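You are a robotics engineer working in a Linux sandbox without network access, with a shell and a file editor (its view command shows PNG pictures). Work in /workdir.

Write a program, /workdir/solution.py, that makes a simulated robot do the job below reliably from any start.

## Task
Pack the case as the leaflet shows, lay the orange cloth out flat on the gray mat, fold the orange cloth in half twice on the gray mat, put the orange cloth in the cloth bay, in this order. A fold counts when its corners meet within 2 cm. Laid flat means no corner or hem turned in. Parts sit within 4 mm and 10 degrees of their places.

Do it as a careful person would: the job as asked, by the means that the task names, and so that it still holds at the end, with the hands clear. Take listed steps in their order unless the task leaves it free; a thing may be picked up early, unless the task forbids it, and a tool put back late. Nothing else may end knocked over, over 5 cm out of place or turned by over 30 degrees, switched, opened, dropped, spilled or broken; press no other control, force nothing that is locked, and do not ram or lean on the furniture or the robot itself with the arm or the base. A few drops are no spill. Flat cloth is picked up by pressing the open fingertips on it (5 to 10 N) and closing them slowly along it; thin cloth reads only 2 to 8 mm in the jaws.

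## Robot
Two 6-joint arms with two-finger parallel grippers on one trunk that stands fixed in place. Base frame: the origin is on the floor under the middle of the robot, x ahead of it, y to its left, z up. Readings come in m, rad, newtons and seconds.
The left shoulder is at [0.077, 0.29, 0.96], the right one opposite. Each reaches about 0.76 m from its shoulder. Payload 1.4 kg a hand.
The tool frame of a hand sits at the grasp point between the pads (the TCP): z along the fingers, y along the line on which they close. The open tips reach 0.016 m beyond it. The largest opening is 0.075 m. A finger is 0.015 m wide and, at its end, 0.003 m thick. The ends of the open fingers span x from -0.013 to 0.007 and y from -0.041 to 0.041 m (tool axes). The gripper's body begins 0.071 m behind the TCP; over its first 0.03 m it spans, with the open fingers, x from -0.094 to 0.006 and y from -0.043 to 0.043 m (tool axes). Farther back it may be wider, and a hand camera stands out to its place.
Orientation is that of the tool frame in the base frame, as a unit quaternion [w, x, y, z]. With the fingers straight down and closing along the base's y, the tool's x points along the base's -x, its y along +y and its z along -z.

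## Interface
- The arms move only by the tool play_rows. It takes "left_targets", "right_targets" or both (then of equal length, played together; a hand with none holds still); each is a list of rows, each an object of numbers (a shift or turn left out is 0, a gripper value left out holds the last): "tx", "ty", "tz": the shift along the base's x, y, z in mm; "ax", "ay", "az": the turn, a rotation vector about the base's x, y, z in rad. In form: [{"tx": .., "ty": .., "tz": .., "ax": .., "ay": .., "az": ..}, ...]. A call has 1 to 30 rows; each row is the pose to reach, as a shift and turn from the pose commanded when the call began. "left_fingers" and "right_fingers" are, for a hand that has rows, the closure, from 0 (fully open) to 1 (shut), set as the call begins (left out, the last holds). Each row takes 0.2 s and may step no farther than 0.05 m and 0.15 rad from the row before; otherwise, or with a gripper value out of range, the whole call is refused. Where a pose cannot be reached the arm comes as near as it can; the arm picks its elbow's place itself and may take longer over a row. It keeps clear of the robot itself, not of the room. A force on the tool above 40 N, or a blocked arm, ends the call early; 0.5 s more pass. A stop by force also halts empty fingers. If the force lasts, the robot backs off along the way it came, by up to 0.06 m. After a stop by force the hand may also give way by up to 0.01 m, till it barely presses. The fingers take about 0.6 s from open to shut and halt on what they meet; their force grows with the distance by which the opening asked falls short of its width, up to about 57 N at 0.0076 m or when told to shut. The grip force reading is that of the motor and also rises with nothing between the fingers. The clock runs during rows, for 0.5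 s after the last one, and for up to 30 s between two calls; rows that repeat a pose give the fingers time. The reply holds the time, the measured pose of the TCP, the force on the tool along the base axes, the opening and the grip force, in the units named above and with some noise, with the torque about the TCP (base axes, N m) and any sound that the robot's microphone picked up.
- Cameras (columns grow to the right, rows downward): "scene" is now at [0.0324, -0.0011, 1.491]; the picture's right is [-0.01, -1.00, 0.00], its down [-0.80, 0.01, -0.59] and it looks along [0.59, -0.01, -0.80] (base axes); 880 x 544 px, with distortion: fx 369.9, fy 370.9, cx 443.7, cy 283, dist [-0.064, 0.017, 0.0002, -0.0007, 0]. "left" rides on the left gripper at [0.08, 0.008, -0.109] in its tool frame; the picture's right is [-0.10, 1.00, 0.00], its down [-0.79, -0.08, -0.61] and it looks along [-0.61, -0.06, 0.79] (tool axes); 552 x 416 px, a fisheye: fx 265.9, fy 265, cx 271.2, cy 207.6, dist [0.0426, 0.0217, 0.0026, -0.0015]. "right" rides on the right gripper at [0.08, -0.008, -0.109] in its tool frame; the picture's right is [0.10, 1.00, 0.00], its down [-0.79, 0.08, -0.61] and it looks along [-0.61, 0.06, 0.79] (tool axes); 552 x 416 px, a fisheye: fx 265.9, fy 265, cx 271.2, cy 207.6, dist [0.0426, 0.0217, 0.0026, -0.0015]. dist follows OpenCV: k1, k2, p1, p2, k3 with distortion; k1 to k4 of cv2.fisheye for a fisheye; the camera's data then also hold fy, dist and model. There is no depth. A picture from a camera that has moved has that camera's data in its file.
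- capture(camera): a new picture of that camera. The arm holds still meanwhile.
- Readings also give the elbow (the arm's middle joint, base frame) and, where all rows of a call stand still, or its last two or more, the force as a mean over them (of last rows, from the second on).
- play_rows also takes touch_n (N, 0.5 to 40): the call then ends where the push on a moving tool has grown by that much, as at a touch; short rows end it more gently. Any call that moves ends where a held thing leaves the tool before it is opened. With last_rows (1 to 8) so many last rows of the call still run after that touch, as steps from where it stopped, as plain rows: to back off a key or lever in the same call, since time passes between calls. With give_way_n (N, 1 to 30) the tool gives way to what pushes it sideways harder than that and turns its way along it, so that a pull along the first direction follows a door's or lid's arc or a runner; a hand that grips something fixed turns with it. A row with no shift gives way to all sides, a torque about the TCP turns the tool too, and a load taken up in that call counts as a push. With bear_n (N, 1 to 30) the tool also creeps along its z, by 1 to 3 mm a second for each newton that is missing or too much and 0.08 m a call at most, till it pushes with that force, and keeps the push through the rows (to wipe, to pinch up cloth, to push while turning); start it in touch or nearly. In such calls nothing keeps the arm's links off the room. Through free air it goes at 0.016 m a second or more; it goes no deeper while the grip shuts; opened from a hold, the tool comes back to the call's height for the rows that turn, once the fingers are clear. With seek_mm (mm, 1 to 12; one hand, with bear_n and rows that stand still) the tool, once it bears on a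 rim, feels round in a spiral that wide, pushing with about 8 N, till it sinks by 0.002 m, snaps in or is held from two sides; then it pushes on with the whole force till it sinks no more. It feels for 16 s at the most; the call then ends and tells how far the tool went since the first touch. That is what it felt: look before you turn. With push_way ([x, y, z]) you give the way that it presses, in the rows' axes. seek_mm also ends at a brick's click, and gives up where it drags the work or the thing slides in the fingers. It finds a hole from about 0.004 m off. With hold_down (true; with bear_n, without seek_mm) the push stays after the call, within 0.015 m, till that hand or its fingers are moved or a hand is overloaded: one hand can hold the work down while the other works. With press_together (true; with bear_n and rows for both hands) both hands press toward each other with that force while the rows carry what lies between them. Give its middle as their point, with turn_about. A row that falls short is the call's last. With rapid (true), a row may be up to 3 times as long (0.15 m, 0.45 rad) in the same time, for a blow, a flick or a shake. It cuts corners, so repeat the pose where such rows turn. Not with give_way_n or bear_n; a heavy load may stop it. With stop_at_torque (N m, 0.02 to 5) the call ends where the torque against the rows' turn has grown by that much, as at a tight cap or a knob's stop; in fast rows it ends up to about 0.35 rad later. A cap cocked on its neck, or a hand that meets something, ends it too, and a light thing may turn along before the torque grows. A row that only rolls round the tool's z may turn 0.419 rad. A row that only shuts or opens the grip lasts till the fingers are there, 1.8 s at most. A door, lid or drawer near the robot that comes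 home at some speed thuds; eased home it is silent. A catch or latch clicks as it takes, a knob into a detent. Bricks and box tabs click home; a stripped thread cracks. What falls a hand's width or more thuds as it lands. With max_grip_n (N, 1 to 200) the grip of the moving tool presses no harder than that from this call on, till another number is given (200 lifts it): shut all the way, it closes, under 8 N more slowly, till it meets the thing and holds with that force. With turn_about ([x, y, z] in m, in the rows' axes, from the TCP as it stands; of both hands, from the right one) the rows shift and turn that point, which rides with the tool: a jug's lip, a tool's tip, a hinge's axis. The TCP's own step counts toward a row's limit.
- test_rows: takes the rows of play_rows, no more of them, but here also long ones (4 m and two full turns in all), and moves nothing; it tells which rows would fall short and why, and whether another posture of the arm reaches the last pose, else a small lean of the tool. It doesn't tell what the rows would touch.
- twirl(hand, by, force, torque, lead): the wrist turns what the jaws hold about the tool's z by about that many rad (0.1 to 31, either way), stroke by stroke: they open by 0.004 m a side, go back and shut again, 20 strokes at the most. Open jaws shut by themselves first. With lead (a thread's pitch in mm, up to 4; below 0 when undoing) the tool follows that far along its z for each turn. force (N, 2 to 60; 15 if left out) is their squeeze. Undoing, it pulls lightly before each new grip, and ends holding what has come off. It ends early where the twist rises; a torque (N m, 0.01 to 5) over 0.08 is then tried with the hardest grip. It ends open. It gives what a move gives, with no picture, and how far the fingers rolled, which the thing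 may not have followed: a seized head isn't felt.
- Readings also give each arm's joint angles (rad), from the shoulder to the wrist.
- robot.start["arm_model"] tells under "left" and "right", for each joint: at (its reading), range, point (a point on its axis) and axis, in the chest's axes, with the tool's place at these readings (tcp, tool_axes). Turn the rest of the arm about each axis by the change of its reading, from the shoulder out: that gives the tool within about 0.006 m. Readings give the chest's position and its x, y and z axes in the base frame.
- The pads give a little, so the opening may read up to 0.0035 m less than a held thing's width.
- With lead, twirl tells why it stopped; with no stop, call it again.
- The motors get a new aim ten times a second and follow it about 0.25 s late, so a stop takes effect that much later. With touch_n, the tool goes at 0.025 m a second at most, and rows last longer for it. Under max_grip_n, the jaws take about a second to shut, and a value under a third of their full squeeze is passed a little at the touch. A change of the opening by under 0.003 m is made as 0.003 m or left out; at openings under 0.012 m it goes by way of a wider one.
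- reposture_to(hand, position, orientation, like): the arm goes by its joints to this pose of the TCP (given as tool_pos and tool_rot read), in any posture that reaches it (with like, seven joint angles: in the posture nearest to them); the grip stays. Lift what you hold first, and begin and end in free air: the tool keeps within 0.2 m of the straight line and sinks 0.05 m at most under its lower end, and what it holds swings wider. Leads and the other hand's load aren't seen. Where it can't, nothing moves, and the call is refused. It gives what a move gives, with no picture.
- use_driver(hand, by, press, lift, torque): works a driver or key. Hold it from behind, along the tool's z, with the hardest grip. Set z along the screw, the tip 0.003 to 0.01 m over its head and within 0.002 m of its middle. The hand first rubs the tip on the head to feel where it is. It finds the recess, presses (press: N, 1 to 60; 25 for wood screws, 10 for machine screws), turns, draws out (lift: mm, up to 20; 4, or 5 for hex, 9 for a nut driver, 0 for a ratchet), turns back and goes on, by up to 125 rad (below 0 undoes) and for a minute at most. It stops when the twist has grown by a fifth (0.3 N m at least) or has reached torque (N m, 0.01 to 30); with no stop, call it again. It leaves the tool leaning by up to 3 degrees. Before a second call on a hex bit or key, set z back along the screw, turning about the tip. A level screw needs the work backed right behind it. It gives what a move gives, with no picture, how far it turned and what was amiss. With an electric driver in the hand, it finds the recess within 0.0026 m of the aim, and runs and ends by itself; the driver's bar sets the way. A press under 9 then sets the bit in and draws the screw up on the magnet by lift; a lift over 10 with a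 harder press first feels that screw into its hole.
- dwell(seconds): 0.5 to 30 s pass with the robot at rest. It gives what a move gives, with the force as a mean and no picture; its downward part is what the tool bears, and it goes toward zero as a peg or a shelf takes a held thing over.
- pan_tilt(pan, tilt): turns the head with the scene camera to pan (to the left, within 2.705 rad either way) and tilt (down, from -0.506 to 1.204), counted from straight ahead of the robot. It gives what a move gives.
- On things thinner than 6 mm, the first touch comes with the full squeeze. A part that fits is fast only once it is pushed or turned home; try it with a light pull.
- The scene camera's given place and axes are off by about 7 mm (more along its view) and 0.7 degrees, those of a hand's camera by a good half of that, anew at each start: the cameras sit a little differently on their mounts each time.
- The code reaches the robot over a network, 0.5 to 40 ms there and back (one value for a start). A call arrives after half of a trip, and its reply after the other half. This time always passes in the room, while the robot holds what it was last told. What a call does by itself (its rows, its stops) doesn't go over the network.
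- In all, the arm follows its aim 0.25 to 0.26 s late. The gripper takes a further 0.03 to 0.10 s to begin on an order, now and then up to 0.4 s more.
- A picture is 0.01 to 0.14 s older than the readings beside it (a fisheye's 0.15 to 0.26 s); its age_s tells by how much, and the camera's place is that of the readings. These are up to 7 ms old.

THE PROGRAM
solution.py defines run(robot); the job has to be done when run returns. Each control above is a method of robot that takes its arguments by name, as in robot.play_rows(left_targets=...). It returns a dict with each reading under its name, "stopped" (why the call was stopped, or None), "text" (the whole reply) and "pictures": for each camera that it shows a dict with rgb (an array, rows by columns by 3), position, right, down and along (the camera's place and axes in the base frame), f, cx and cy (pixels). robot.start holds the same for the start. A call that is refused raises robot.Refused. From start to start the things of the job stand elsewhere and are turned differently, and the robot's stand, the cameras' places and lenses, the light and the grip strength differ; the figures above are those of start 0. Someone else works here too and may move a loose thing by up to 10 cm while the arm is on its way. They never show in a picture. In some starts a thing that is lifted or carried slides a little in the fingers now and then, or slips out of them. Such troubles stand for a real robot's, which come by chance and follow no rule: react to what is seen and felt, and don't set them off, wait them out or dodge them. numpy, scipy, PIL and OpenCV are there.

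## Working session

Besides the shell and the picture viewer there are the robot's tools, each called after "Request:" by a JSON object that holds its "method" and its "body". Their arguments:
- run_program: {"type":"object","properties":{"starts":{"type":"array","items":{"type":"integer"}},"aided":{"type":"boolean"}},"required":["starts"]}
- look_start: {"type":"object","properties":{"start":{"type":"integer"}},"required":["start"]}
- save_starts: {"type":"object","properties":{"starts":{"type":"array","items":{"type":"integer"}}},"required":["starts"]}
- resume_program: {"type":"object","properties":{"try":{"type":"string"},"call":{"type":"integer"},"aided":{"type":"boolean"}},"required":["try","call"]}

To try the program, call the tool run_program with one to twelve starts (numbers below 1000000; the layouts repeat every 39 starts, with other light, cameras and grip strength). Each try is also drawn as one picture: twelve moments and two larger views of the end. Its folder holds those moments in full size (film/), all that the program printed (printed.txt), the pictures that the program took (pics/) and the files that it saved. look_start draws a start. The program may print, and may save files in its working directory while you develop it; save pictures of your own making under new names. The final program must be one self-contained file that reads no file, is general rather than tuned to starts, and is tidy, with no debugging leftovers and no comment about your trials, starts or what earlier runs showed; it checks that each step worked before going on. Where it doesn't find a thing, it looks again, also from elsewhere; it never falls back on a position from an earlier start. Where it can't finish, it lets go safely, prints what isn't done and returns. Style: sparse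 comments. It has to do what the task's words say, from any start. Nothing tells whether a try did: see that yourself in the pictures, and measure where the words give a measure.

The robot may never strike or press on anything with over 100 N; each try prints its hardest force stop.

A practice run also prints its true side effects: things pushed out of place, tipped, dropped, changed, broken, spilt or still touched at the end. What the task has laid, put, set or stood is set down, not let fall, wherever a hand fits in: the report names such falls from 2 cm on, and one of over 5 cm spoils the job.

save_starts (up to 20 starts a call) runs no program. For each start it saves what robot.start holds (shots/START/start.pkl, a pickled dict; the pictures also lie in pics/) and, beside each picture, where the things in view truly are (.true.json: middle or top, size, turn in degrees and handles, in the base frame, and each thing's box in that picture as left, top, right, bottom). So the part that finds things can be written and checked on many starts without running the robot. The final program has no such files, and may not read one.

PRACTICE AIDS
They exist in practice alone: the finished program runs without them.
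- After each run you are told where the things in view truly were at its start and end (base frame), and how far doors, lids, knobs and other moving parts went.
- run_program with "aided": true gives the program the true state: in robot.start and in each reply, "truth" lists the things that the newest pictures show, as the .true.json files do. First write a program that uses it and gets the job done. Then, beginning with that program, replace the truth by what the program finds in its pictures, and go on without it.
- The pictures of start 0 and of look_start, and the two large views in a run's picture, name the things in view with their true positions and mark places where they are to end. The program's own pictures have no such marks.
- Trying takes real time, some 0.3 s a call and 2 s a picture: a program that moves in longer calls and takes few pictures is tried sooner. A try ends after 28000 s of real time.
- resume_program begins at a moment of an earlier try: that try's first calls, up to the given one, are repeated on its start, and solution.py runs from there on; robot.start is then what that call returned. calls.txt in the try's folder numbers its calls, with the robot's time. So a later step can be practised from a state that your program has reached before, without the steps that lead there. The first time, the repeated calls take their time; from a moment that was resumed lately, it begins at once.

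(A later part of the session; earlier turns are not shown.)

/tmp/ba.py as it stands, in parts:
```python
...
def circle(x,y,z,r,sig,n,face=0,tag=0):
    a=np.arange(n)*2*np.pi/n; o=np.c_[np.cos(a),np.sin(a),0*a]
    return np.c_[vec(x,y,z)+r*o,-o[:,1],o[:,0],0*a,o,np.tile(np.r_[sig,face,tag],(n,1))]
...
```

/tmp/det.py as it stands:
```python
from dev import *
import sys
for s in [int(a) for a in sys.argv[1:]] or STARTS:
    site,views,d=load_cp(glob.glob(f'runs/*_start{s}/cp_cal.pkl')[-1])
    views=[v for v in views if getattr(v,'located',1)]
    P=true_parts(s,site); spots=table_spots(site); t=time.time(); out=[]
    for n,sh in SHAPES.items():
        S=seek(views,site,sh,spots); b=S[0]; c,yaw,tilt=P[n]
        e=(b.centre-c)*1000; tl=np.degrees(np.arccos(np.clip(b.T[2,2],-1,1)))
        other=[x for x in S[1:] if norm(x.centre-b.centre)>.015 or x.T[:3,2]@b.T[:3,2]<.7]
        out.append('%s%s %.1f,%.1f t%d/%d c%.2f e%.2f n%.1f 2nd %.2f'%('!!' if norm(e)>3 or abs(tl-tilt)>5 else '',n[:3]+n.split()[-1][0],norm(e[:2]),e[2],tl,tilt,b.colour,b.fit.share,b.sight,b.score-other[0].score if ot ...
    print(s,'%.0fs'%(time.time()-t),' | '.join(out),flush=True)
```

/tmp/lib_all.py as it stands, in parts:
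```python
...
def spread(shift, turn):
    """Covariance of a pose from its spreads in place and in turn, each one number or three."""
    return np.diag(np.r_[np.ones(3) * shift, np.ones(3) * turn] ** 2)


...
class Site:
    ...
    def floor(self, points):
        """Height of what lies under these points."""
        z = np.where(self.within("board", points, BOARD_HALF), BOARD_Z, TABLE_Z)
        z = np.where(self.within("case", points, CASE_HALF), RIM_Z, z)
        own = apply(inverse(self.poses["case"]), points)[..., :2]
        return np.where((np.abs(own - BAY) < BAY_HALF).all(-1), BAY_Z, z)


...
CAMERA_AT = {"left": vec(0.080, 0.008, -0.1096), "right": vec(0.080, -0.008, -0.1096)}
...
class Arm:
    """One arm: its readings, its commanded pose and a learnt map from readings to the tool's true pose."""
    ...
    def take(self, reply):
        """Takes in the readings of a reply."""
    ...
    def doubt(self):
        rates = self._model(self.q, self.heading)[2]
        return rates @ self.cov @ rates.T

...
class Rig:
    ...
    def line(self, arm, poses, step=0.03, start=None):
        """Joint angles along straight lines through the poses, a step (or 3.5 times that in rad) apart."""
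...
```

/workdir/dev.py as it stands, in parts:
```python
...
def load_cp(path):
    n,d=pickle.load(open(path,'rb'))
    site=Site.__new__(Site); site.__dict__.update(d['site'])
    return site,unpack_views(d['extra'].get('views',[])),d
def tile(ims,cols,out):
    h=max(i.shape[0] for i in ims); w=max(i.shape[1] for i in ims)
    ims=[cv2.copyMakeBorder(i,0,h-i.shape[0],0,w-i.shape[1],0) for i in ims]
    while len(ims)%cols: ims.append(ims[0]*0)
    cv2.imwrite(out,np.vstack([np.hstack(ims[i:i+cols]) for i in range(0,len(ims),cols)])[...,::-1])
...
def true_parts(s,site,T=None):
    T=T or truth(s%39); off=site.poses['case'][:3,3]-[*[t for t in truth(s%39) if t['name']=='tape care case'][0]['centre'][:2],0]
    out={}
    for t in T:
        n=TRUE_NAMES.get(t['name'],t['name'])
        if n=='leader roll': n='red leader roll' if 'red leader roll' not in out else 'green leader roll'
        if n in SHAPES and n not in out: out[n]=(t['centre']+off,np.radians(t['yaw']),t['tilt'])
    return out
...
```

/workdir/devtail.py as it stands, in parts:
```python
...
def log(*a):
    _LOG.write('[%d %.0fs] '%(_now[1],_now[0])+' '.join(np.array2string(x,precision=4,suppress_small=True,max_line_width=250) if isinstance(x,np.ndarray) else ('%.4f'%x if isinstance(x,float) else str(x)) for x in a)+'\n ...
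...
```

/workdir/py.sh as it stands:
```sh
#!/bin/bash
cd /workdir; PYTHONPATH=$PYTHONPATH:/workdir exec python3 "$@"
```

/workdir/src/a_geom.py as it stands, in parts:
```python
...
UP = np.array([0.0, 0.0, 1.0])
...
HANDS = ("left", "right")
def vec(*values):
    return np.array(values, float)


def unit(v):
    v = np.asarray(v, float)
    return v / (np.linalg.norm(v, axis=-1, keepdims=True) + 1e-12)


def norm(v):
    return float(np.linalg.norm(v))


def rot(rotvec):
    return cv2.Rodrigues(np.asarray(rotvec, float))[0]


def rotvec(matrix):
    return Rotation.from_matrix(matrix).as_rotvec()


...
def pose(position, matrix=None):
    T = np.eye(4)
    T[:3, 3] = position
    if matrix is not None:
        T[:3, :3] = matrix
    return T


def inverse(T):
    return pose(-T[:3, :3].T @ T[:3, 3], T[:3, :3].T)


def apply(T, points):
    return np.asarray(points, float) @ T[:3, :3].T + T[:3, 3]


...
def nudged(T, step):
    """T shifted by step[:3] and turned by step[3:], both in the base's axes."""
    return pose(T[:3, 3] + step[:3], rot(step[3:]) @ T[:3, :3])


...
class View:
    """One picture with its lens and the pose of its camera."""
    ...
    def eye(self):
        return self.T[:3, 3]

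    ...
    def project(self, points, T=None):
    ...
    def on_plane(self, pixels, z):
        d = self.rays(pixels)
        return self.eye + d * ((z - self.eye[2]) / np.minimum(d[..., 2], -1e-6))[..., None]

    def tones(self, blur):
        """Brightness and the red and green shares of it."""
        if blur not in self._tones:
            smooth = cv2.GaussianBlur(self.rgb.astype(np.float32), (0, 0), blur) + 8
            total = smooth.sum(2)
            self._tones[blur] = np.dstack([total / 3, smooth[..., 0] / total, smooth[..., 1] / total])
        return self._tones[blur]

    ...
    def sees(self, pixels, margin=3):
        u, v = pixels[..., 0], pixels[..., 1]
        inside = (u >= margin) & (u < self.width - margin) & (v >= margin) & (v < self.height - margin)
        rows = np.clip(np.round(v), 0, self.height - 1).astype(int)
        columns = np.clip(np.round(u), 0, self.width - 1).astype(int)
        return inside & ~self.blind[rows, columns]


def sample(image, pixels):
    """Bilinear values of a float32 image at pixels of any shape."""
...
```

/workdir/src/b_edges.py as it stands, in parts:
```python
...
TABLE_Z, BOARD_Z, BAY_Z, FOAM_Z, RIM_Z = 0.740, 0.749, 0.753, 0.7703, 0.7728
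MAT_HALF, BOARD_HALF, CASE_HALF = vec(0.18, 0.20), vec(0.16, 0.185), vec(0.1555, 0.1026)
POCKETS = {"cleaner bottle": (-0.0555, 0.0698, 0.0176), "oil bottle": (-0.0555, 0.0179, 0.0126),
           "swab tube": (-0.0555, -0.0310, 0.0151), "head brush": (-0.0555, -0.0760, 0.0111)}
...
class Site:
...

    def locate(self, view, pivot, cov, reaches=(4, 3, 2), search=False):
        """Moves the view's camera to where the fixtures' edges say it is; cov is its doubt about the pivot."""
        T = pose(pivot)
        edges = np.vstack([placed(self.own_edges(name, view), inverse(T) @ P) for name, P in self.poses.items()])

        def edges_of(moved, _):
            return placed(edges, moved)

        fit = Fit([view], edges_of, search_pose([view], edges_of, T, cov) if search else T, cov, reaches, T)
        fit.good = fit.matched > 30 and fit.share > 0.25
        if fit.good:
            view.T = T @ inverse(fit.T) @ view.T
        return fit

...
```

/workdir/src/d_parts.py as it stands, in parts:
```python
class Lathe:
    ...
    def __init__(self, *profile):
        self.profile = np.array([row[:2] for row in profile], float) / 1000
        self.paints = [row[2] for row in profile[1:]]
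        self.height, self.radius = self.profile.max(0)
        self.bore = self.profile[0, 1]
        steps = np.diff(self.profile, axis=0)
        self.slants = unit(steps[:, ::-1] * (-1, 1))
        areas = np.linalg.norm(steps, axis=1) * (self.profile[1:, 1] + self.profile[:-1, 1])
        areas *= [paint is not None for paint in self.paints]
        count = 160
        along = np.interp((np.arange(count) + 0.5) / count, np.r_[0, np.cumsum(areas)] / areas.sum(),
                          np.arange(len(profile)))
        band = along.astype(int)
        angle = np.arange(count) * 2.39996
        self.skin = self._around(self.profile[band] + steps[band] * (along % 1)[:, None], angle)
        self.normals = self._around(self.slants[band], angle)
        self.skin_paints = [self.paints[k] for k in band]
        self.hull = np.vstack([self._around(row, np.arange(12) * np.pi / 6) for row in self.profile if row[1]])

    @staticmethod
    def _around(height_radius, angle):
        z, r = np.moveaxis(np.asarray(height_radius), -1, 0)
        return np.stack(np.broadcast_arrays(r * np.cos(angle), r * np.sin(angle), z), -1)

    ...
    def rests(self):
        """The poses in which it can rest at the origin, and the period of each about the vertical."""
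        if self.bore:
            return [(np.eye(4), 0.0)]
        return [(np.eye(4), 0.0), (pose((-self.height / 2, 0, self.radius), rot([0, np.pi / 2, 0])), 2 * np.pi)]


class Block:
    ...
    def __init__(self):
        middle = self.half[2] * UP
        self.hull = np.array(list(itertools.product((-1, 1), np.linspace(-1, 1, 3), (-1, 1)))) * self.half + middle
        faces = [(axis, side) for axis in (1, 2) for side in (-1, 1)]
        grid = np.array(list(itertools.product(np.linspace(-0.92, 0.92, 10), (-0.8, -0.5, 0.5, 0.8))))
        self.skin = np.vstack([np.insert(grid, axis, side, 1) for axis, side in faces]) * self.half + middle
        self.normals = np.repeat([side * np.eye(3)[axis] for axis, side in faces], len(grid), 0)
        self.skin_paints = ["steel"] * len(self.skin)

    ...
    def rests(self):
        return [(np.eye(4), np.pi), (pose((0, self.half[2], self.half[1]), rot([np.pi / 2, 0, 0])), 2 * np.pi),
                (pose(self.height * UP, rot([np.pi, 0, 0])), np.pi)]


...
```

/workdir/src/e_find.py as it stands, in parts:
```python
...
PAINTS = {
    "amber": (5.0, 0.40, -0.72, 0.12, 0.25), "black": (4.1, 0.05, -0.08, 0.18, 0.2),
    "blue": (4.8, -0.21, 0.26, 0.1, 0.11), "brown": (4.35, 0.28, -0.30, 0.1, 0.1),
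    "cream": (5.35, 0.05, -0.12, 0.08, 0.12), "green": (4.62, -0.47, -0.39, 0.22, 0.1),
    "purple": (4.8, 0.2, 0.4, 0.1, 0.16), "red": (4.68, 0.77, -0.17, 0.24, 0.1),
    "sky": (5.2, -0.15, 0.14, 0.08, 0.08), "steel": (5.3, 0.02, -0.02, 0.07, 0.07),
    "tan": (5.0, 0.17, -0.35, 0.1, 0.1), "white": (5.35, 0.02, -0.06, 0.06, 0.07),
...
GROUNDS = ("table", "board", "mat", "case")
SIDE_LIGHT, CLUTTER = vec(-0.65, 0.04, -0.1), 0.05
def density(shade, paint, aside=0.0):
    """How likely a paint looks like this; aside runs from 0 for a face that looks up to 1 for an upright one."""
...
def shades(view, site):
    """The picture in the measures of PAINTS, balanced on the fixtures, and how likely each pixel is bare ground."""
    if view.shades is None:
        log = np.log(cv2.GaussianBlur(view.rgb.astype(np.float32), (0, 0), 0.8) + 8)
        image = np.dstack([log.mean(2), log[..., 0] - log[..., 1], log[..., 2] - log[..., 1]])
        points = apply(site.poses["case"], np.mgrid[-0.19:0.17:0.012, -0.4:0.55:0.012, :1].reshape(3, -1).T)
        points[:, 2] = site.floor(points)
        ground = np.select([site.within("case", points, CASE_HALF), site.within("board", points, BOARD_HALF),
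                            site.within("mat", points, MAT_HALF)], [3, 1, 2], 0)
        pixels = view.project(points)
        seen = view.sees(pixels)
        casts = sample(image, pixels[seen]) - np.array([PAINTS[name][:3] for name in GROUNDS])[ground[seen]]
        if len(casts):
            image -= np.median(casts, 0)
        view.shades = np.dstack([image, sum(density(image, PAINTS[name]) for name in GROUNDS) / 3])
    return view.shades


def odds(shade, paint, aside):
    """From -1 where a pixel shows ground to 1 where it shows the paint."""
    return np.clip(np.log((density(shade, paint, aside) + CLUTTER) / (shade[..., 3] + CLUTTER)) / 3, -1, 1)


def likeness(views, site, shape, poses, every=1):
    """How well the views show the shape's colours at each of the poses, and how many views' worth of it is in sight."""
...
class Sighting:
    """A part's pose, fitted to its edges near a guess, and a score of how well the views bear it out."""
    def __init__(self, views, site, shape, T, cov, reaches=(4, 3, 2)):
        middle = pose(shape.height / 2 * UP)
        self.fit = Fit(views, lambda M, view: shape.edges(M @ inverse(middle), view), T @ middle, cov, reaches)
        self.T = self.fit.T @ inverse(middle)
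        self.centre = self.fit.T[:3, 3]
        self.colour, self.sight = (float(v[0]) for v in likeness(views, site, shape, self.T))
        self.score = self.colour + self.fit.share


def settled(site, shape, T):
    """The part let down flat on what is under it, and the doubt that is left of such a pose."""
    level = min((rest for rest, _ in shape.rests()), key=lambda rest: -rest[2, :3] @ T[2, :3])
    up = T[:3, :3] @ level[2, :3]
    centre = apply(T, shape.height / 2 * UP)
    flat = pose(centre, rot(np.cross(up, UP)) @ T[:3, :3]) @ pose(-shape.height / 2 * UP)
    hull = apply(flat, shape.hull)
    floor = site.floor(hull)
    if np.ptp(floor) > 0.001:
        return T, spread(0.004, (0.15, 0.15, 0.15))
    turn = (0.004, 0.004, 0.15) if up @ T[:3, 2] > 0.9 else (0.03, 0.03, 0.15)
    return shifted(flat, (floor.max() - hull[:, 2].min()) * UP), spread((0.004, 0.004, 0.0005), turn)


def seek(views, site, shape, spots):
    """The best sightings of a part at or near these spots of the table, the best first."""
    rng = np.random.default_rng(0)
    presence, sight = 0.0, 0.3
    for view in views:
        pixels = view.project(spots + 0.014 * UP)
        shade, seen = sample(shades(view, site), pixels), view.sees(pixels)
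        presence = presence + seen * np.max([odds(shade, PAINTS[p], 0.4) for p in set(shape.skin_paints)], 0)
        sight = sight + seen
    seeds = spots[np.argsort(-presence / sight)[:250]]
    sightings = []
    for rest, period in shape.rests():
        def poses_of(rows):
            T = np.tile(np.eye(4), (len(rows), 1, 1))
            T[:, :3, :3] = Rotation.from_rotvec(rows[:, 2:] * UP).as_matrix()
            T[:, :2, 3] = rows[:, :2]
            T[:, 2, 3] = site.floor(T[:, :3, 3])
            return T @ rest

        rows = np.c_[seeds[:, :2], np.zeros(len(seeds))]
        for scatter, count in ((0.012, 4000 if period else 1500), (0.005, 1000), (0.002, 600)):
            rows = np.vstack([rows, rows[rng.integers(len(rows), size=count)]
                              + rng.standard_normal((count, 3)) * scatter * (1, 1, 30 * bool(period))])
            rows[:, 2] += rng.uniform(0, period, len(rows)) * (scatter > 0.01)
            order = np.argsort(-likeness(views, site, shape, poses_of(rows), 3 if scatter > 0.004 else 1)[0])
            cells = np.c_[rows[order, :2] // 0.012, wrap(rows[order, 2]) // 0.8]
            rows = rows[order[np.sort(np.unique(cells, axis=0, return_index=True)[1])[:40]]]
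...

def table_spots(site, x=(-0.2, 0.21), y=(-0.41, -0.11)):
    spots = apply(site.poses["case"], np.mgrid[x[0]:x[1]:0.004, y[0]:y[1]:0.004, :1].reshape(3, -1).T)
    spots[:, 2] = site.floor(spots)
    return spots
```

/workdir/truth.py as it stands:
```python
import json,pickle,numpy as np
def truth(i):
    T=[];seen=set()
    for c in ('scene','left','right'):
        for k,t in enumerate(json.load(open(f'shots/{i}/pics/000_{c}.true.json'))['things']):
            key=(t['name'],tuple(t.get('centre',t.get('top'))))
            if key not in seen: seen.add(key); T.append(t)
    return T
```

```bash
cd /workdir && python3 - <<'EOF'
p='/workdir/dev.py'; s=open(p).read()
s=s.replace("""off=site.poses['case'][:3,3]-[*[t for t in truth(s%39) if t['name']=='tape care case'][0]['centre'][:2],0]""","""C=site.poses['case']; off=-vec(*[t for t in truth(s%39) if t['name']=='tape care case'][0]['centre'][:2],0)""")
s=s.replace("(t['centre']+off,np.radians(t['yaw']),t['tilt'])","(apply(C,t['centre']+off),np.radians(t['yaw'])+rotvec(C[:3,:3])[2],t['tilt'])")
open(p,'w').write(s)
p='/workdir/src/e_find.py'; s=open(p).read()
s=s.replace("""        view.shades = np.dstack([image, sum(density(image, PAINTS[name]) for name in GROUNDS) / 3])
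""","""        bare = sum(density(image, PAINTS[name]) for name in GROUNDS) / 3
        columns, rows = np.meshgrid(np.arange(0, view.width, 4), np.arange(0, view.height, 4))
        beyond = ~site.on_table(view.on_plane(np.dstack([columns, rows]) + 1.5, TABLE_Z))
        view.shades = np.dstack([image, bare, cv2.resize(beyond.astype(np.float32), image.shape[1::-1])])
""")
s=s.replace("""    return np.clip(np.log((density(shade, paint, aside) + CLUTTER) / (shade[..., 3] + CLUTTER)) / 3, -1, 1)
""","""    ratio = (density(shade, paint, aside) + CLUTTER) / (shade[..., 3] + CLUTTER)
    return np.clip(np.log(ratio) / 3, -1, 1 - 0.85 * shade[..., 4])
""")
s=s.replace('''"""The picture in the measures of PAINTS, balanced on the fixtures, and how likely each pixel is bare ground."""''','''"""The picture in the measures of PAINTS, balanced on the fixtures; how likely it is bare ground; and the room."""''')
open(p,'w').write(s)
p='/workdir/src/b_edges.py'; s=open(p).read()
s=s.replace("""    def locate(self, view""","""    def on_table(self, points, margin=0.0):
        own = apply(inverse(self.poses["mat"]), points)[..., :2]
        return (np.abs(own - TABLE) < TABLE_HALF - margin).all(-1)

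    def locate(self, view""")
s=s.replace("""POCKETS = {""","""TABLE, TABLE_HALF = vec(0.123, -0.14), vec(0.327, 0.597)
POCKETS = {""")
open(p,'w').write(s)
EOF
cat > /tmp/v.py <<'EOF'
from dev import *
ims=[]
for s in (0,11,33):
    site,views,d=load_cp(f'runs/008_start{s}/cp_cal.pkl')
    v=views[0]; X,Y=np.meshgrid(np.arange(0.6,-0.3,-0.002),np.arange(0.6,-0.85,-0.002),indexing='ij')
    P=apply(site.poses['mat'],np.stack([X,Y,0*X+TABLE_Z],-1)); im=sample(v.rgb.astype(np.float32),v.project(P)).astype(np.uint8)
    m=site.on_table(P).astype(np.uint8); cv2.drawContours(im,cv2.findContours(m,0,1)[0],-1,(255,255,0),1); ims.append(im)
tile(ims,3,'v/a.png')
EOF
./py.sh /tmp/v.py; ./py.sh /tmp/det.py
```

```text
0 7s splr 0.9,-0.3 t0/0 c0.59 e0.60 n2.0 2nd 0.93 | redr 0.3,-0.8 t0/0 c0.85 e0.43 n4.8 2nd 1.14 | grer 0.3,-0.5 t16/13 c0.89 e0.50 n4.0 2nd 0.88 | splb 1.1,-1.6 t2/0 c0.46 e0.87 n2.9 2nd 0.05 | oilb 0.4,0.3 t0/0 c0.54 e0.72 n5.0 2nd 0.96 | heab 0.5,-0.7 t0/0 c0.58 e0.72 n5.0 2nd 0.77 | swat 0.7,-0.2 t0/0 c0.58 e0.61 n3.9 2nd 0.86 | cleb 0.3,1.0 t0/0 c0.61 e0.56 n4.9 2nd 0.62
1 7s splr 0.5,0.0 t0/0 c0.76 e0.58 n2.4 2nd 1.00 | redr 0.9,0.1 t0/0 c0.87 e0.23 n5.0 2nd 0.54 | grer 0.5,-0.6 t0/0 c0.82 e0.56 n3.5 2nd 1.10 | !!splb 0.8,-1.1 t176/0 c0.58 e0.78 n3.6 2nd 0.02 | oilb 0.9,0.9 t0/0 c0.58 e0.68 n4.7 2nd 0.72 | heab 0.3,-0.5 t0/0 c0.58 e0.72 n4.9 2nd 0.67 | swat 0.5,-0.3 t92/90 c0.74 e0.61 n4.5 2nd 0.20 | cleb 0.3,1.3 t1/0 c0.44 e0.50 n4.4 2nd 0.37
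4 7s splr 0.6,-0.3 t0/0 c0.82 e0.63 n5.0 2nd 1.15 | redr 0.6,-0.2 t0/0 c0.86 e0.49 n5.0 2nd 0.82 | grer 0.4,-0.0 t0/0 c0.87 e0.52 n5.0 2nd 0.84 | !!splb 130.0,-10.1 t89/11 c0.18 e0.21 n1.5 2nd 0.01 | oilb 0.9,0.3 t0/0 c0.47 e0.64 n4.0 2nd 0.81 | heab 0.4,-0.4 t0/0 c0.48 e0.65 n5.0 2nd 0.75 | swat 0.4,-0.0 t0/0 c0.91 e0.61 n5.0 2nd 1.33 | cleb 0.5,0.8 t0/0 c0.55 e0.59 n6.0 2nd 0.48
7 7s splr 0.6,0.5 t17/17 c0.80 e0.61 n4.0 2nd 1.17 | redr 0.4,1.0 t0/0 c0.87 e0.56 n4.4 2nd 1.28 | grer 0.2,-0.7 t0/0 c0.73 e0.45 n4.3 2nd 0.60 | splb 0.7,-0.3 t0/0 c0.75 e0.78 n4.5 2nd 0.00 | oilb 1.5,1.0 t0/0 c0.39 e0.67 n2.0 2nd 0.76 | heab 0.6,0.0 t0/0 c0.58 e0.57 n5.2 2nd 0.70 | swat 0.6,0.1 t0/0 c0.76 e0.54 n3.3 2nd 0.97 | cleb 0.5,1.4 t0/0 c0.40 e0.50 n4.2 2nd 0.31
8 7s splr 0.9,-1.5 t0/0 c0.66 e0.64 n4.9 2nd 1.05 | redr 0.4,-1.2 t0/0 c0.88 e0.59 n4.7 2nd 0.91 | grer 0.8,-2.5 t4/0 c0.78 e0.60 n2.1 2nd 0.76 | splb 1.3,-2.1 t14/13 c0.69 e0.88 n5.0 2nd 0.02 | oilb 0.6,-0.1 t0/0 c0.66 e0.64 n3.0 2nd 0.95 | heab 0.7,-0.8 t0/0 c0.50 e0.64 n3.1 2nd 0.68 | swat 1.0,-0.4 t0/0 c0.67 e0.66 n4.3 2nd 0.96 | cleb 1.3,1.1 t0/0 c0.64 e0.61 n4.4 2nd 0.58
11 7s splr 0.6,-1.0 t0/0 c0.75 e0.69 n4.3 2nd 0.93 | redr 0.3,-1.2 t3/0 c0.86 e0.57 n4.0 2nd 1.05 | !!grer 0.6,-5.8 t6/19 c0.67 e0.41 n4.0 2nd 0.48 | splb 1.3,-0.2 t0/0 c0.86 e0.90 n4.7 2nd 0.06 | oilb 0.6,0.2 t0/0 c0.62 e0.63 n5.9 2nd 0.80 | heab 1.0,0.6 t0/0 c0.46 e0.66 n4.4 2nd 0.61 | swat 0.5,-0.1 t1/0 c0.73 e0.67 n4.0 2nd 0.88 | cleb 0.6,0.7 t0/0 c0.62 e0.58 n4.9 2nd 0.49
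14 7s splr 0.7,-0.7 t0/0 c0.62 e0.60 n5.9 2nd 0.18 | redr 0.6,-1.1 t0/0 c0.87 e0.52 n4.1 2nd 1.23 | !!grer 0.7,-1.1 t7/0 c0.83 e0.50 n2.3 2nd 0.80 | splb 0.9,-0.9 t0/0 c0.91 e0.84 n5.0 2nd 0.67 | oilb 0.2,0.2 t0/0 c0.57 e0.57 n5.0 2nd 0.45 | heab 0.9,-0.3 t0/0 c0.61 e0.71 n4.9 2nd 0.74 | swat 0.6,-0.0 t93/89 c0.80 e0.59 n4.9 2nd 0.16 | cleb 0.9,1.6 t0/0 c0.62 e0.63 n3.3 2nd 0.49
19 7s splr 0.1,-0.8 t0/0 c0.72 e0.60 n5.4 2nd 1.06 | !!redr 0.1,-5.7 t3/22 c0.71 e0.51 n3.1 2nd 0.60 | !!grer 0.8,-1.6 t6/0 c0.84 e0.63 n2.6 2nd 0.96 | splb 0.4,-0.6 t0/0 c0.89 e0.88 n4.4 2nd 0.01 | oilb 0.5,0.1 t0/0 c0.65 e0.66 n5.0 2nd 0.96 | heab 0.3,-0.3 t0/0 c0.59 e0.67 n4.6 2nd 0.79 | swat 0.7,0.6 t0/0 c0.66 e0.62 n3.8 2nd 1.14 | cleb 0.4,1.4 t1/0 c0.57 e0.53 n4.4 2nd 0.41
25 7s splr 0.0,0.5 t0/0 c0.76 e0.58 n5.0 2nd 1.11 | redr 0.7,-1.0 t0/0 c0.87 e0.48 n4.7 2nd 0.85 | grer 0.3,-0.3 t0/0 c0.83 e0.49 n3.4 2nd 0.77 | !!splb 1.4,-1.6 t169/10 c0.63 e0.88 n3.1 2nd 0.04 | oilb 0.3,-0.1 t0/0 c0.63 e0.63 n3.0 2nd 0.86 | heab 0.9,0.2 t0/0 c0.46 e0.62 n4.4 2nd 0.66 | swat 0.7,-0.0 t0/0 c0.80 e0.57 n4.5 2nd 0.90 | cleb 0.3,1.0 t0/0 c0.41 e0.43 n5.0 2nd 0.18
32 7s splr 0.2,-1.2 t0/0 c0.63 e0.57 n4.9 2nd 0.29 | redr 0.4,-0.5 t0/0 c0.84 e0.41 n5.0 2nd 1.09 | !!grer 0.8,-1.1 t6/0 c0.65 e0.49 n3.0 2nd 0.68 | !!splb 140.4,-8.9 t179/0 c0.91 e0.13 n4.0 2nd 0.01 | oilb 0.4,-0.5 t0/0 c0.53 e0.58 n5.0 2nd 0.48 | heab 0.8,0.1 t0/0 c0.44 e0.37 n4.0 2nd 0.34 | swat 0.6,-1.7 t93/90 c0.78 e0.62 n2.1 2nd 0.15 | cleb 0.6,0.5 t0/0 c0.59 e0.48 n5.0 2nd 0.48
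33 6s splr 1.3,-0.4 t0/0 c0.72 e0.62 n2.0 2nd 1.05 | redr 0.8,0.3 t0/0 c0.88 e0.60 n4.0 2nd 0.89 | grer 0.6,-0.2 t0/0 c0.78 e0.51 n2.0 2nd 0.65 | splb 0.3,-2.1 t87/90 c0.34 e0.75 n2.3 2nd 0.53 | oilb 0.6,-0.3 t0/0 c0.42 e0.51 n4.0 2nd 0.57 | heab 1.0,-0.3 t0/0 c0.49 e0.71 n2.3 2nd 0.63 | swat 1.1,0.3 t0/0 c0.72 e0.63 n3.8 2nd 0.88 | cleb 0.4,1.2 t0/0 c0.43 e0.52 n4.0 2nd 0.40
35 7s splr 1.0,-0.9 t0/0 c0.77 e0.67 n3.0 2nd 1.17 | redr 0.8,0.1 t0/0 c0.85 e0.44 n3.3 2nd 1.09 | grer 1.5,0.1 t0/0 c0.74 e0.37 n2.6 2nd 0.62 | splb 0.6,-1.5 t0/0 c0.85 e0.71 n5.0 2nd 0.02 | oilb 0.2,0.6 t0/0 c0.51 e0.66 n5.0 2nd 0.84 | heab 1.4,-0.1 t91/90 c0.70 e0.53 n5.0 2nd 0.26 | swat 0.8,0.2 t0/0 c0.69 e0.61 n5.0 2nd 0.94 | cleb 0.6,0.7 t0/0 c0.58 e0.51 n4.9 2nd 0.46
```

```bash
cd /workdir && python3 - <<'EOF'
p='/workdir/src/d_parts.py'; s=open(p).read()
s=s.replace("""        self.hull = np.vstack([self._around(row, np.arange(12) * np.pi / 6) for row in self.profile if row[1]])
""","""        rings = [row for a, b in zip(self.profile[1:-2], self.profile[2:-1])
                 for row in np.linspace(a, b, int(norm(b - a) / 0.006) + 2)]
        self.hull = np.vstack([self._around(row, np.arange(48) * np.pi / 24) for row in rings])
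""")
s=s.replace("""        self.hull = np.array(list(itertools.product((-1, 1), np.linspace(-1, 1, 3), (-1, 1)))) * self.half + middle
""","""        lattice = np.mgrid[-1:1:35j, -1:1:7j, -1:1:7j].reshape(3, -1).T
        self.hull = lattice[(np.abs(lattice) > 0.99).sum(1) > 1] * self.half + middle
""")
s=s.replace("""        return [(np.eye(4), np.pi), (pose((0, self.half[2], self.half[1]), rot([np.pi / 2, 0, 0])), 2 * np.pi),
                (pose(self.height * UP, rot([np.pi, 0, 0])), np.pi)]
""","""        return [(np.eye(4), np.pi), (pose((0, self.half[2], self.half[1]), rot([np.pi / 2, 0, 0])), np.pi)]

    def grooved(self, views, T):
        \"\"\"How much darker than its flanks the groove shows at this pose; None if that face is in no view.\"\"\"
        points = apply(T, np.stack(np.meshgrid(np.linspace(-0.028, 0.028, 15), (-0.007, 0.0, 0.007), self.height),
                                   -1)[:, :, 0])
        depths = []
        for view in views:
            pixels = view.project(points)
            if unit(view.eye - points[1, 7]) @ T[:3, 2] > 0.2:
                light = np.log(sample(view.tones(0.8), pixels)[..., 0])[:, view.sees(pixels).all(0)]
                depths += list(np.minimum(light[0], light[2]) - light[1])
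        return float(np.median(depths)) if len(depths) > 6 else None
""")
open(p,'w').write(s)
p='/workdir/src/e_find.py'; s=open(p).read()
a=s.index("def settled("); b=s.index("def table_spots")
s=s[:a]+'''def settled(site, shape, T):
    """The ways in which the part could rest near this pose, flat or tipped over an edge, each with its doubt."""
    axis = int(np.argmax(np.abs(T[2, :3])))
    upright = axis == 2 or isinstance(shape, Block)
    up = T[:3, axis] * np.sign(T[2, axis]) if upright else unit(UP - T[2, 2] * T[:3, 2])
    centre = apply(T, shape.height / 2 * UP)
    flat = pose(centre, rot(unit(np.cross(up, UP)) * np.arccos(min(up[2], 1))) @ T[:3, :3])
    hull = apply(flat, shape.hull - shape.height / 2 * UP)
    hull = hull[hull[:, 2] < hull[:, 2].min() + 0.002]
    slants = np.mgrid[-0.44:0.45:0.04, -0.44:0.45:0.04].reshape(2, -1).T
    lifts = np.max(site.floor(hull) - hull[:, 2] - slants @ (hull - centre)[:, :2].T, 1)
    ways = []
    for k in {np.argmin(lifts + slants @ weight) for weight in 0.003 * np.vstack([np.eye(2), -np.eye(2)])}:
        tipped = norm(slants[k]) > 0.01
        rest = nudged(flat, vec(0, 0, lifts[k], slants[k, 1], -slants[k, 0], 0)) @ pose(-shape.height / 2 * UP)
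        tilt = 0.05 if tipped else 0.004 if upright else 0.02
        ways.append((rest, spread((0.004, 0.004, 0.002 if tipped else 0.0005), (tilt, tilt, 0.15))))
    return ways


def sight_near(views, site, shape, T):
    for reaches in ((5, 4), (3, 2)):
        sighting = max((Sighting(views, site, shape, *way, reaches) for way in settled(site, shape, T)),
                       key=lambda s: s.score)
        T = sighting.T
    return sighting


def seek(views, site, shape, spots):
    """The best sighting of a part at or near these spots of the table."""
    rng = np.random.default_rng(0)
    presence, sight = 0.0, 0.3
    for view in views:
        pixels = view.project(spots + 0.014 * UP)
        shade, seen = sample(shades(view, site), pixels), view.sees(pixels)
        presence = presence + seen * np.max([odds(shade, PAINTS[p], 0.4) for p in set(shape.skin_paints)], 0)
        sight = sight + seen
    order = np.argsort(-presence / sight)
    seeds = spots[order[apart(spots[order, :2], 0.02)[:40]]]
    sightings = []
    for rest, period in shape.rests():
        def poses_of(rows):
            T = np.tile(np.eye(4), (len(rows), 1, 1))
            T[:, :3, :3] = Rotation.from_rotvec(rows[:, 2:] * UP).as_matrix()
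            T[:, :2, 3] = rows[:, :2]
            T[:, 2, 3] = site.floor(T[:, :3, 3])
            return T @ rest

        rows = np.c_[seeds[:, :2], np.zeros(len(seeds))]
        for scatter, count in ((0.012, 5000 if period else 1500), (0.005, 1200), (0.002, 800)):
            rows = np.vstack([rows, rows[rng.integers(len(rows), size=count)]
                              + rng.standard_normal((count, 3)) * scatter * (1, 1, 30 * bool(period))])
            rows[:, 2] += rng.uniform(0, period, len(rows)) * (scatter > 0.01)
            rows = rows[np.argsort(-likeness(views, site, shape, poses_of(rows), 3 if scatter > 0.004 else 1)[0])]
            ends = np.c_[rows[:, :2], np.cos(rows[:, 2:]) * 0.02, np.sin(rows[:, 2:]) * 0.02]
            rows = rows[apart(ends if period > np.pi else rows[:, :2], 0.03, 20)]
        sightings += [sight_near(views, site, shape, T) for T in poses_of(rows[:5])]
    return sorted(sightings, key=lambda sighting: -sighting.score)


def apart(points, distance, most=40):
    """Indices of the first points that keep this distance from all that were taken before them."""
    taken, free = [], np.ones(len(points), bool)
    while free.any() and len(taken) < most:
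        taken.append(int(np.argmax(free)))
        free &= np.linalg.norm(points - points[taken[-1]], axis=1) > distance
    return taken


'''+s[b:]
s=s.replace("apart(spots[order, :2], 0.02)[:40]","apart(spots[order, :2], 0.02)")
s=s.replace('"steel": (5.3, 0.02, -0.02, 0.07, 0.07)','"steel": (5.2, 0.04, -0.04, 0.09, 0.09)')
s=s.replace("self.score = self.colour + self.fit.share","self.score = min(self.colour, 0.5 + 0.2 * self.colour) + self.fit.share")
open(p,'w').write(s)
p='/tmp/det.py'; s=open(p).read()
s=s.replace("        out.append(","        if n=='splicing block': out.append('groove %s %s'%(sh.grooved(views,b.T),sh.grooved(views,b.T@pose(.03*UP,rot([np.pi,0,0])))))\n        if '-v' in os.environ.get('V','') or norm(e)>3 or abs(tl-tilt)>5 or b.score<.9 or b.score-other[0].score<.25: out.append(")
open(p,'w').write(s)
EOF
./py.sh /tmp/det.py
```

```text
0 11s groove 0.4388861656188965 None
1 11s redr 0.8,0.2 t0/0 c0.88 e0.20 n5.0 2nd 0.71 | groove 0.5087051391601562 None | swat 0.4,-0.3 t92/90 c0.74 e0.63 n4.5 2nd 0.13
4 10s groove 0.539412260055542 None
7 11s groove 0.34088921546936035 None | cleb 0.5,1.4 t0/0 c0.40 e0.47 n4.2 2nd 0.27
8 12s groove 0.5194110870361328 None
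11 11s groove 0.4852907657623291 None
14 12s groove 0.35307836532592773 None | swat 0.6,-0.1 t92/89 c0.80 e0.60 n4.9 2nd 0.17
19 12s groove 0.4162893295288086 None
25 12s groove 0.42426109313964844 None | cleb 0.3,1.0 t0/0 c0.43 e0.40 n5.0 2nd 0.13
32 12s !!splr 1.1,0.9 t8/0 c0.61 e0.41 n4.9 2nd 0.23 | groove 0.49770116806030273 None | splb 0.8,-1.1 t0/0 c0.43 e0.63 n5.0 2nd 0.25 | heab 0.9,0.0 t0/0 c0.44 e0.37 n4.0 2nd 0.32 | !!swat 1.4,-2.8 t93/90 c0.77 e0.72 n2.1 2nd 0.17
33 9s groove None -0.07129788398742676
35 11s groove 0.5206818580627441 None
```

```bash
cd /workdir && cat > /tmp/v.py <<'EOF'
from dev import *
ims=[]
def draw(v,T,cam):
    k=3; c=v.project(apply(T,(0,0,-.1))); half=130
    im=cv2.resize(cv2.getRectSubPix(v.rgb,(2*half,2*half),tuple(map(float,c))),None,fx=k,fy=k,interpolation=cv2.INTER_CUBIC)
    im=(255*(im/255.)**.6).astype(np.uint8)
    P=lambda p: tuple(np.round((v.project(apply(T,p))-c+half)*k).astype(int))
    def box(lo,hi,col):
        C=np.array(list(itertools.product(*zip(lo,hi))))
        for i in range(8):
            for j in (1,2,4):
                if not i&j: cv2.line(im,P(C[i]),P(C[i|j]),col,1)
    box((-.094,-.043,-.101),(.006,.043,-.071),(255,255,0)); box(cam-.018,cam+.018,(0,255,255)); cv2.circle(im,P((0,0,0)),3,(255,0,0),-1)
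    return im
best=[]
for s in range(39):
    st=pickle.load(open(f'shots/{s}/start.pkl','rb')); v=View(st['pictures']['scene'])
    for n in HANDS:
        a=Arm(n,st); T=a.read; px=v.project(apply(T,np.array([[0,0,0],[.08,0,-.11],[0,0,-.2]])))
        if v.sees(px,30).all(): best.append((abs(unit(v.eye-T[:3,3])@T[:3,1]),s,n,v,T))
best.sort(key=lambda b:-b[0])
for b in best[:2]: ims.append(draw(b[3],b[4],CAMERA_AT[b[2]])); print(b[:3])
st,rec=pickle.load(open('runs/006_start6/rec.pkl','rb')); n,d=pickle.load(open('runs/006_start6/cp_cal.pkl','rb')); a=Arm('left',st); a.__dict__.update(d['arms']['left'])
for i,(nm,k,r) in enumerate(rec):
    if 'left_tool_pos' in r: a.take(r)
    if nm=='capture' and k['camera']=='scene' and i>33:
        v=View(r['pictures']['scene']); v.T=v.told@d['fix']; ims.append(draw(v,a.T,CAMERA_AT['left']))
tile(ims[:4],2,'v/a.png'); print(len(ims))
EOF
./py.sh /tmp/v.py
```

```text
(np.float64(0.6679920345046199), 31, 'right')
(np.float64(0.6658802427851769), 7, 'right')
5
```

View /workdir/v/a.png

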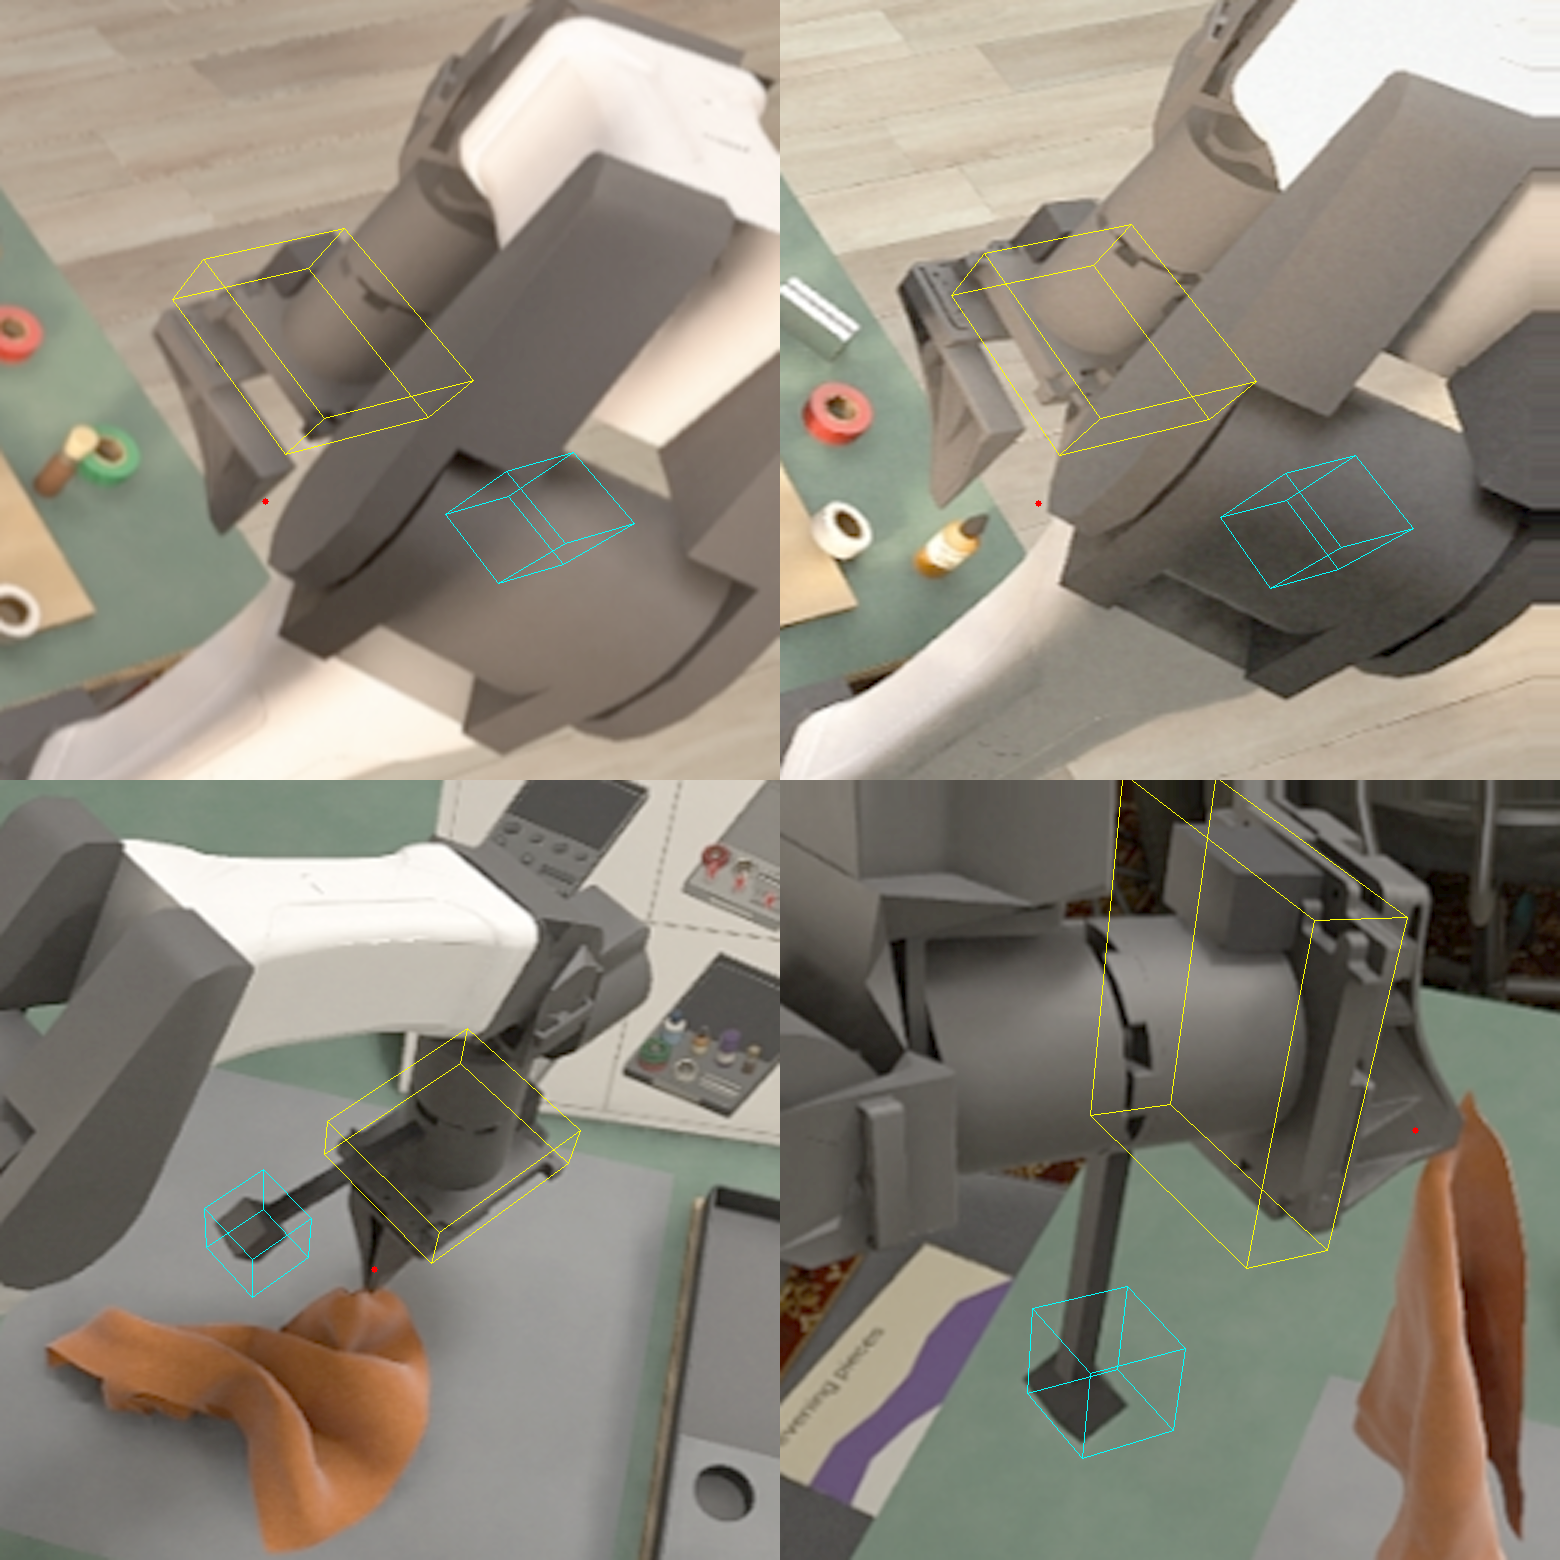

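```bash
cd /workdir && cat > /tmp/v.py <<'EOF'
from dev import *
L=[];S=[]
for s in range(39):
    T=truth(s); c=vec(*[t for t in T if t['name']=='tape care case'][0]['centre'][:2],0)
    for t in T:
        if t['name']=='case leaflet': L.append([*(t['centre']-c),t['yaw'],t.get('tilt',0),*t['size']])
        if t['name']=='blue t-shirt': S.append(np.r_[t['centre']-c,(np.array(t['corners'])-c)[:,:2].ravel(),t['top_z']])
print(np.array(L)[:14]); print(np.array(S)[:3])
ims=[]
for s in (8,25,11):
    site,views,d=load_cp(f'runs/008_start{s}/cp_cal.pkl')
    v=views[0]; X,Y=np.meshgrid(np.arange(0.5,0.05,-0.001),np.arange(0.45,-0.45,-0.001),indexing='ij')
    P=apply(site.poses['case'],np.stack([X,Y,0*X+TABLE_Z],-1)); im=sample(v.rgb.astype(np.float32),v.project(P)).astype(np.uint8)
    for x in (.15,.2,.25,.3): cv2.line(im,(0,int((.5-x)*1000)),(900,int((.5-x)*1000)),(255,255,0),1)
    for y in np.arange(-.4,.41,.1): cv2.line(im,(int((.45-y)*1000),0),(int((.45-y)*1000),450),(255,255,0) if abs(y)>.01 else (255,0,0),1)
    ims.append(im)
tile(ims[:2],2,'v/a.png')
EOF
./py.sh /tmp/v.py
```

```text
[[   0.338    0.258    0.873  -77.       0.       0.42     0.193    0.265]
 [   0.322    0.108    0.873  -80.       0.       0.42     0.193    0.265]
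 [   0.309    0.153    0.873  -87.       0.       0.42     0.193    0.265]
 [   0.319    0.274    0.873  -84.       0.       0.42     0.193    0.265]
 [   0.321    0.208    0.873  -83.       0.       0.42     0.193    0.265]
 [   0.328    0.167    0.873 -101.       0.       0.42     0.193    0.265]
 [   0.299    0.251    0.873  -96.       0.       0.42     0.193    0.265]
 [   0.336    0.248    0.873  -87.       0.       0.42     0.193    0.265]
 [   0.314    0.138    0.873 -101.       0.       0.42     0.193    0.265]
 [   0.335    0.258    0.873  -98.       0.       0.42     0.193    0.265]
 [   0.307    0.271    0.873  -99.       0.       0.42     0.193    0.265]
 [   0.319    0.197    0.873  -89.       0.       0.42     0.193    0.265]
 [   0.34     0.237    0.873  -97.       0.       0.42     0.193    0.265]
 [   0.294    0.108    0.873  -88.       0.       0.42     0.193    0.265]]
[[ 0.29  -0.264  0.775  0.39  -0.292  0.353 -0.162  0.205 -0.226  0.222 -0.373  0.868]
 [ 0.29  -0.264  0.775  0.39  -0.292  0.353 -0.162  0.205 -0.226  0.222 -0.373  0.868]
 [ 0.29  -0.264  0.775  0.39  -0.292  0.353 -0.162  0.205 -0.226  0.222 -0.373  0.868]]
```

View /workdir/v/a.png

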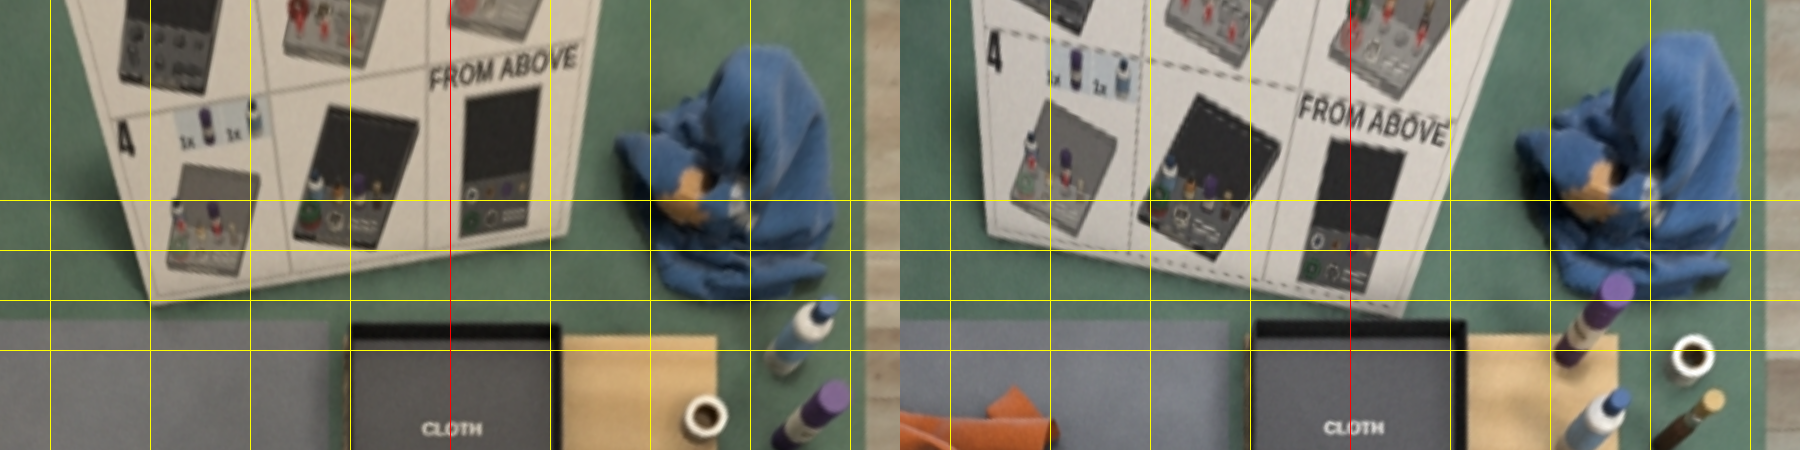

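```bash
cd /workdir && cat > /tmp/v.py <<'EOF'
from dev import *
ims=[]
site,views,d=load_cp(f'runs/008_start8/cp_cal.pkl')
for z in (.87,.90):
  for v in (views[0],views[4],views[5]):
    X,Y=np.meshgrid(np.arange(0.3,-0.1,-0.001),np.arange(-0.1,-0.7,-0.001),indexing='ij')
    P=np.stack([X,Y,0*X+z],-1); px=v.project(P); im=(sample(v.rgb.astype(np.float32),px)*v.sees(px)[...,None]); im=(255*(im/255)**.6).astype(np.uint8)
    for x in (.1,.15,.2): cv2.line(im,(0,int((.3-x)*1000)),(900,int((.3-x)*1000)),(255,255,0),1)
    for y in (-.3,-.4,-.5,-.6): cv2.line(im,(int((-.1-y)*1000),0),(int((-.1-y)*1000),450),(255,255,0),1)
    ims.append(im)
tile(ims,3,'v/a.png')
EOF
./py.sh /tmp/v.py; grep -n "short" -r runs/005_start5/*.txt | head -5 | cut -c1-400
```

```text
(no output)
```

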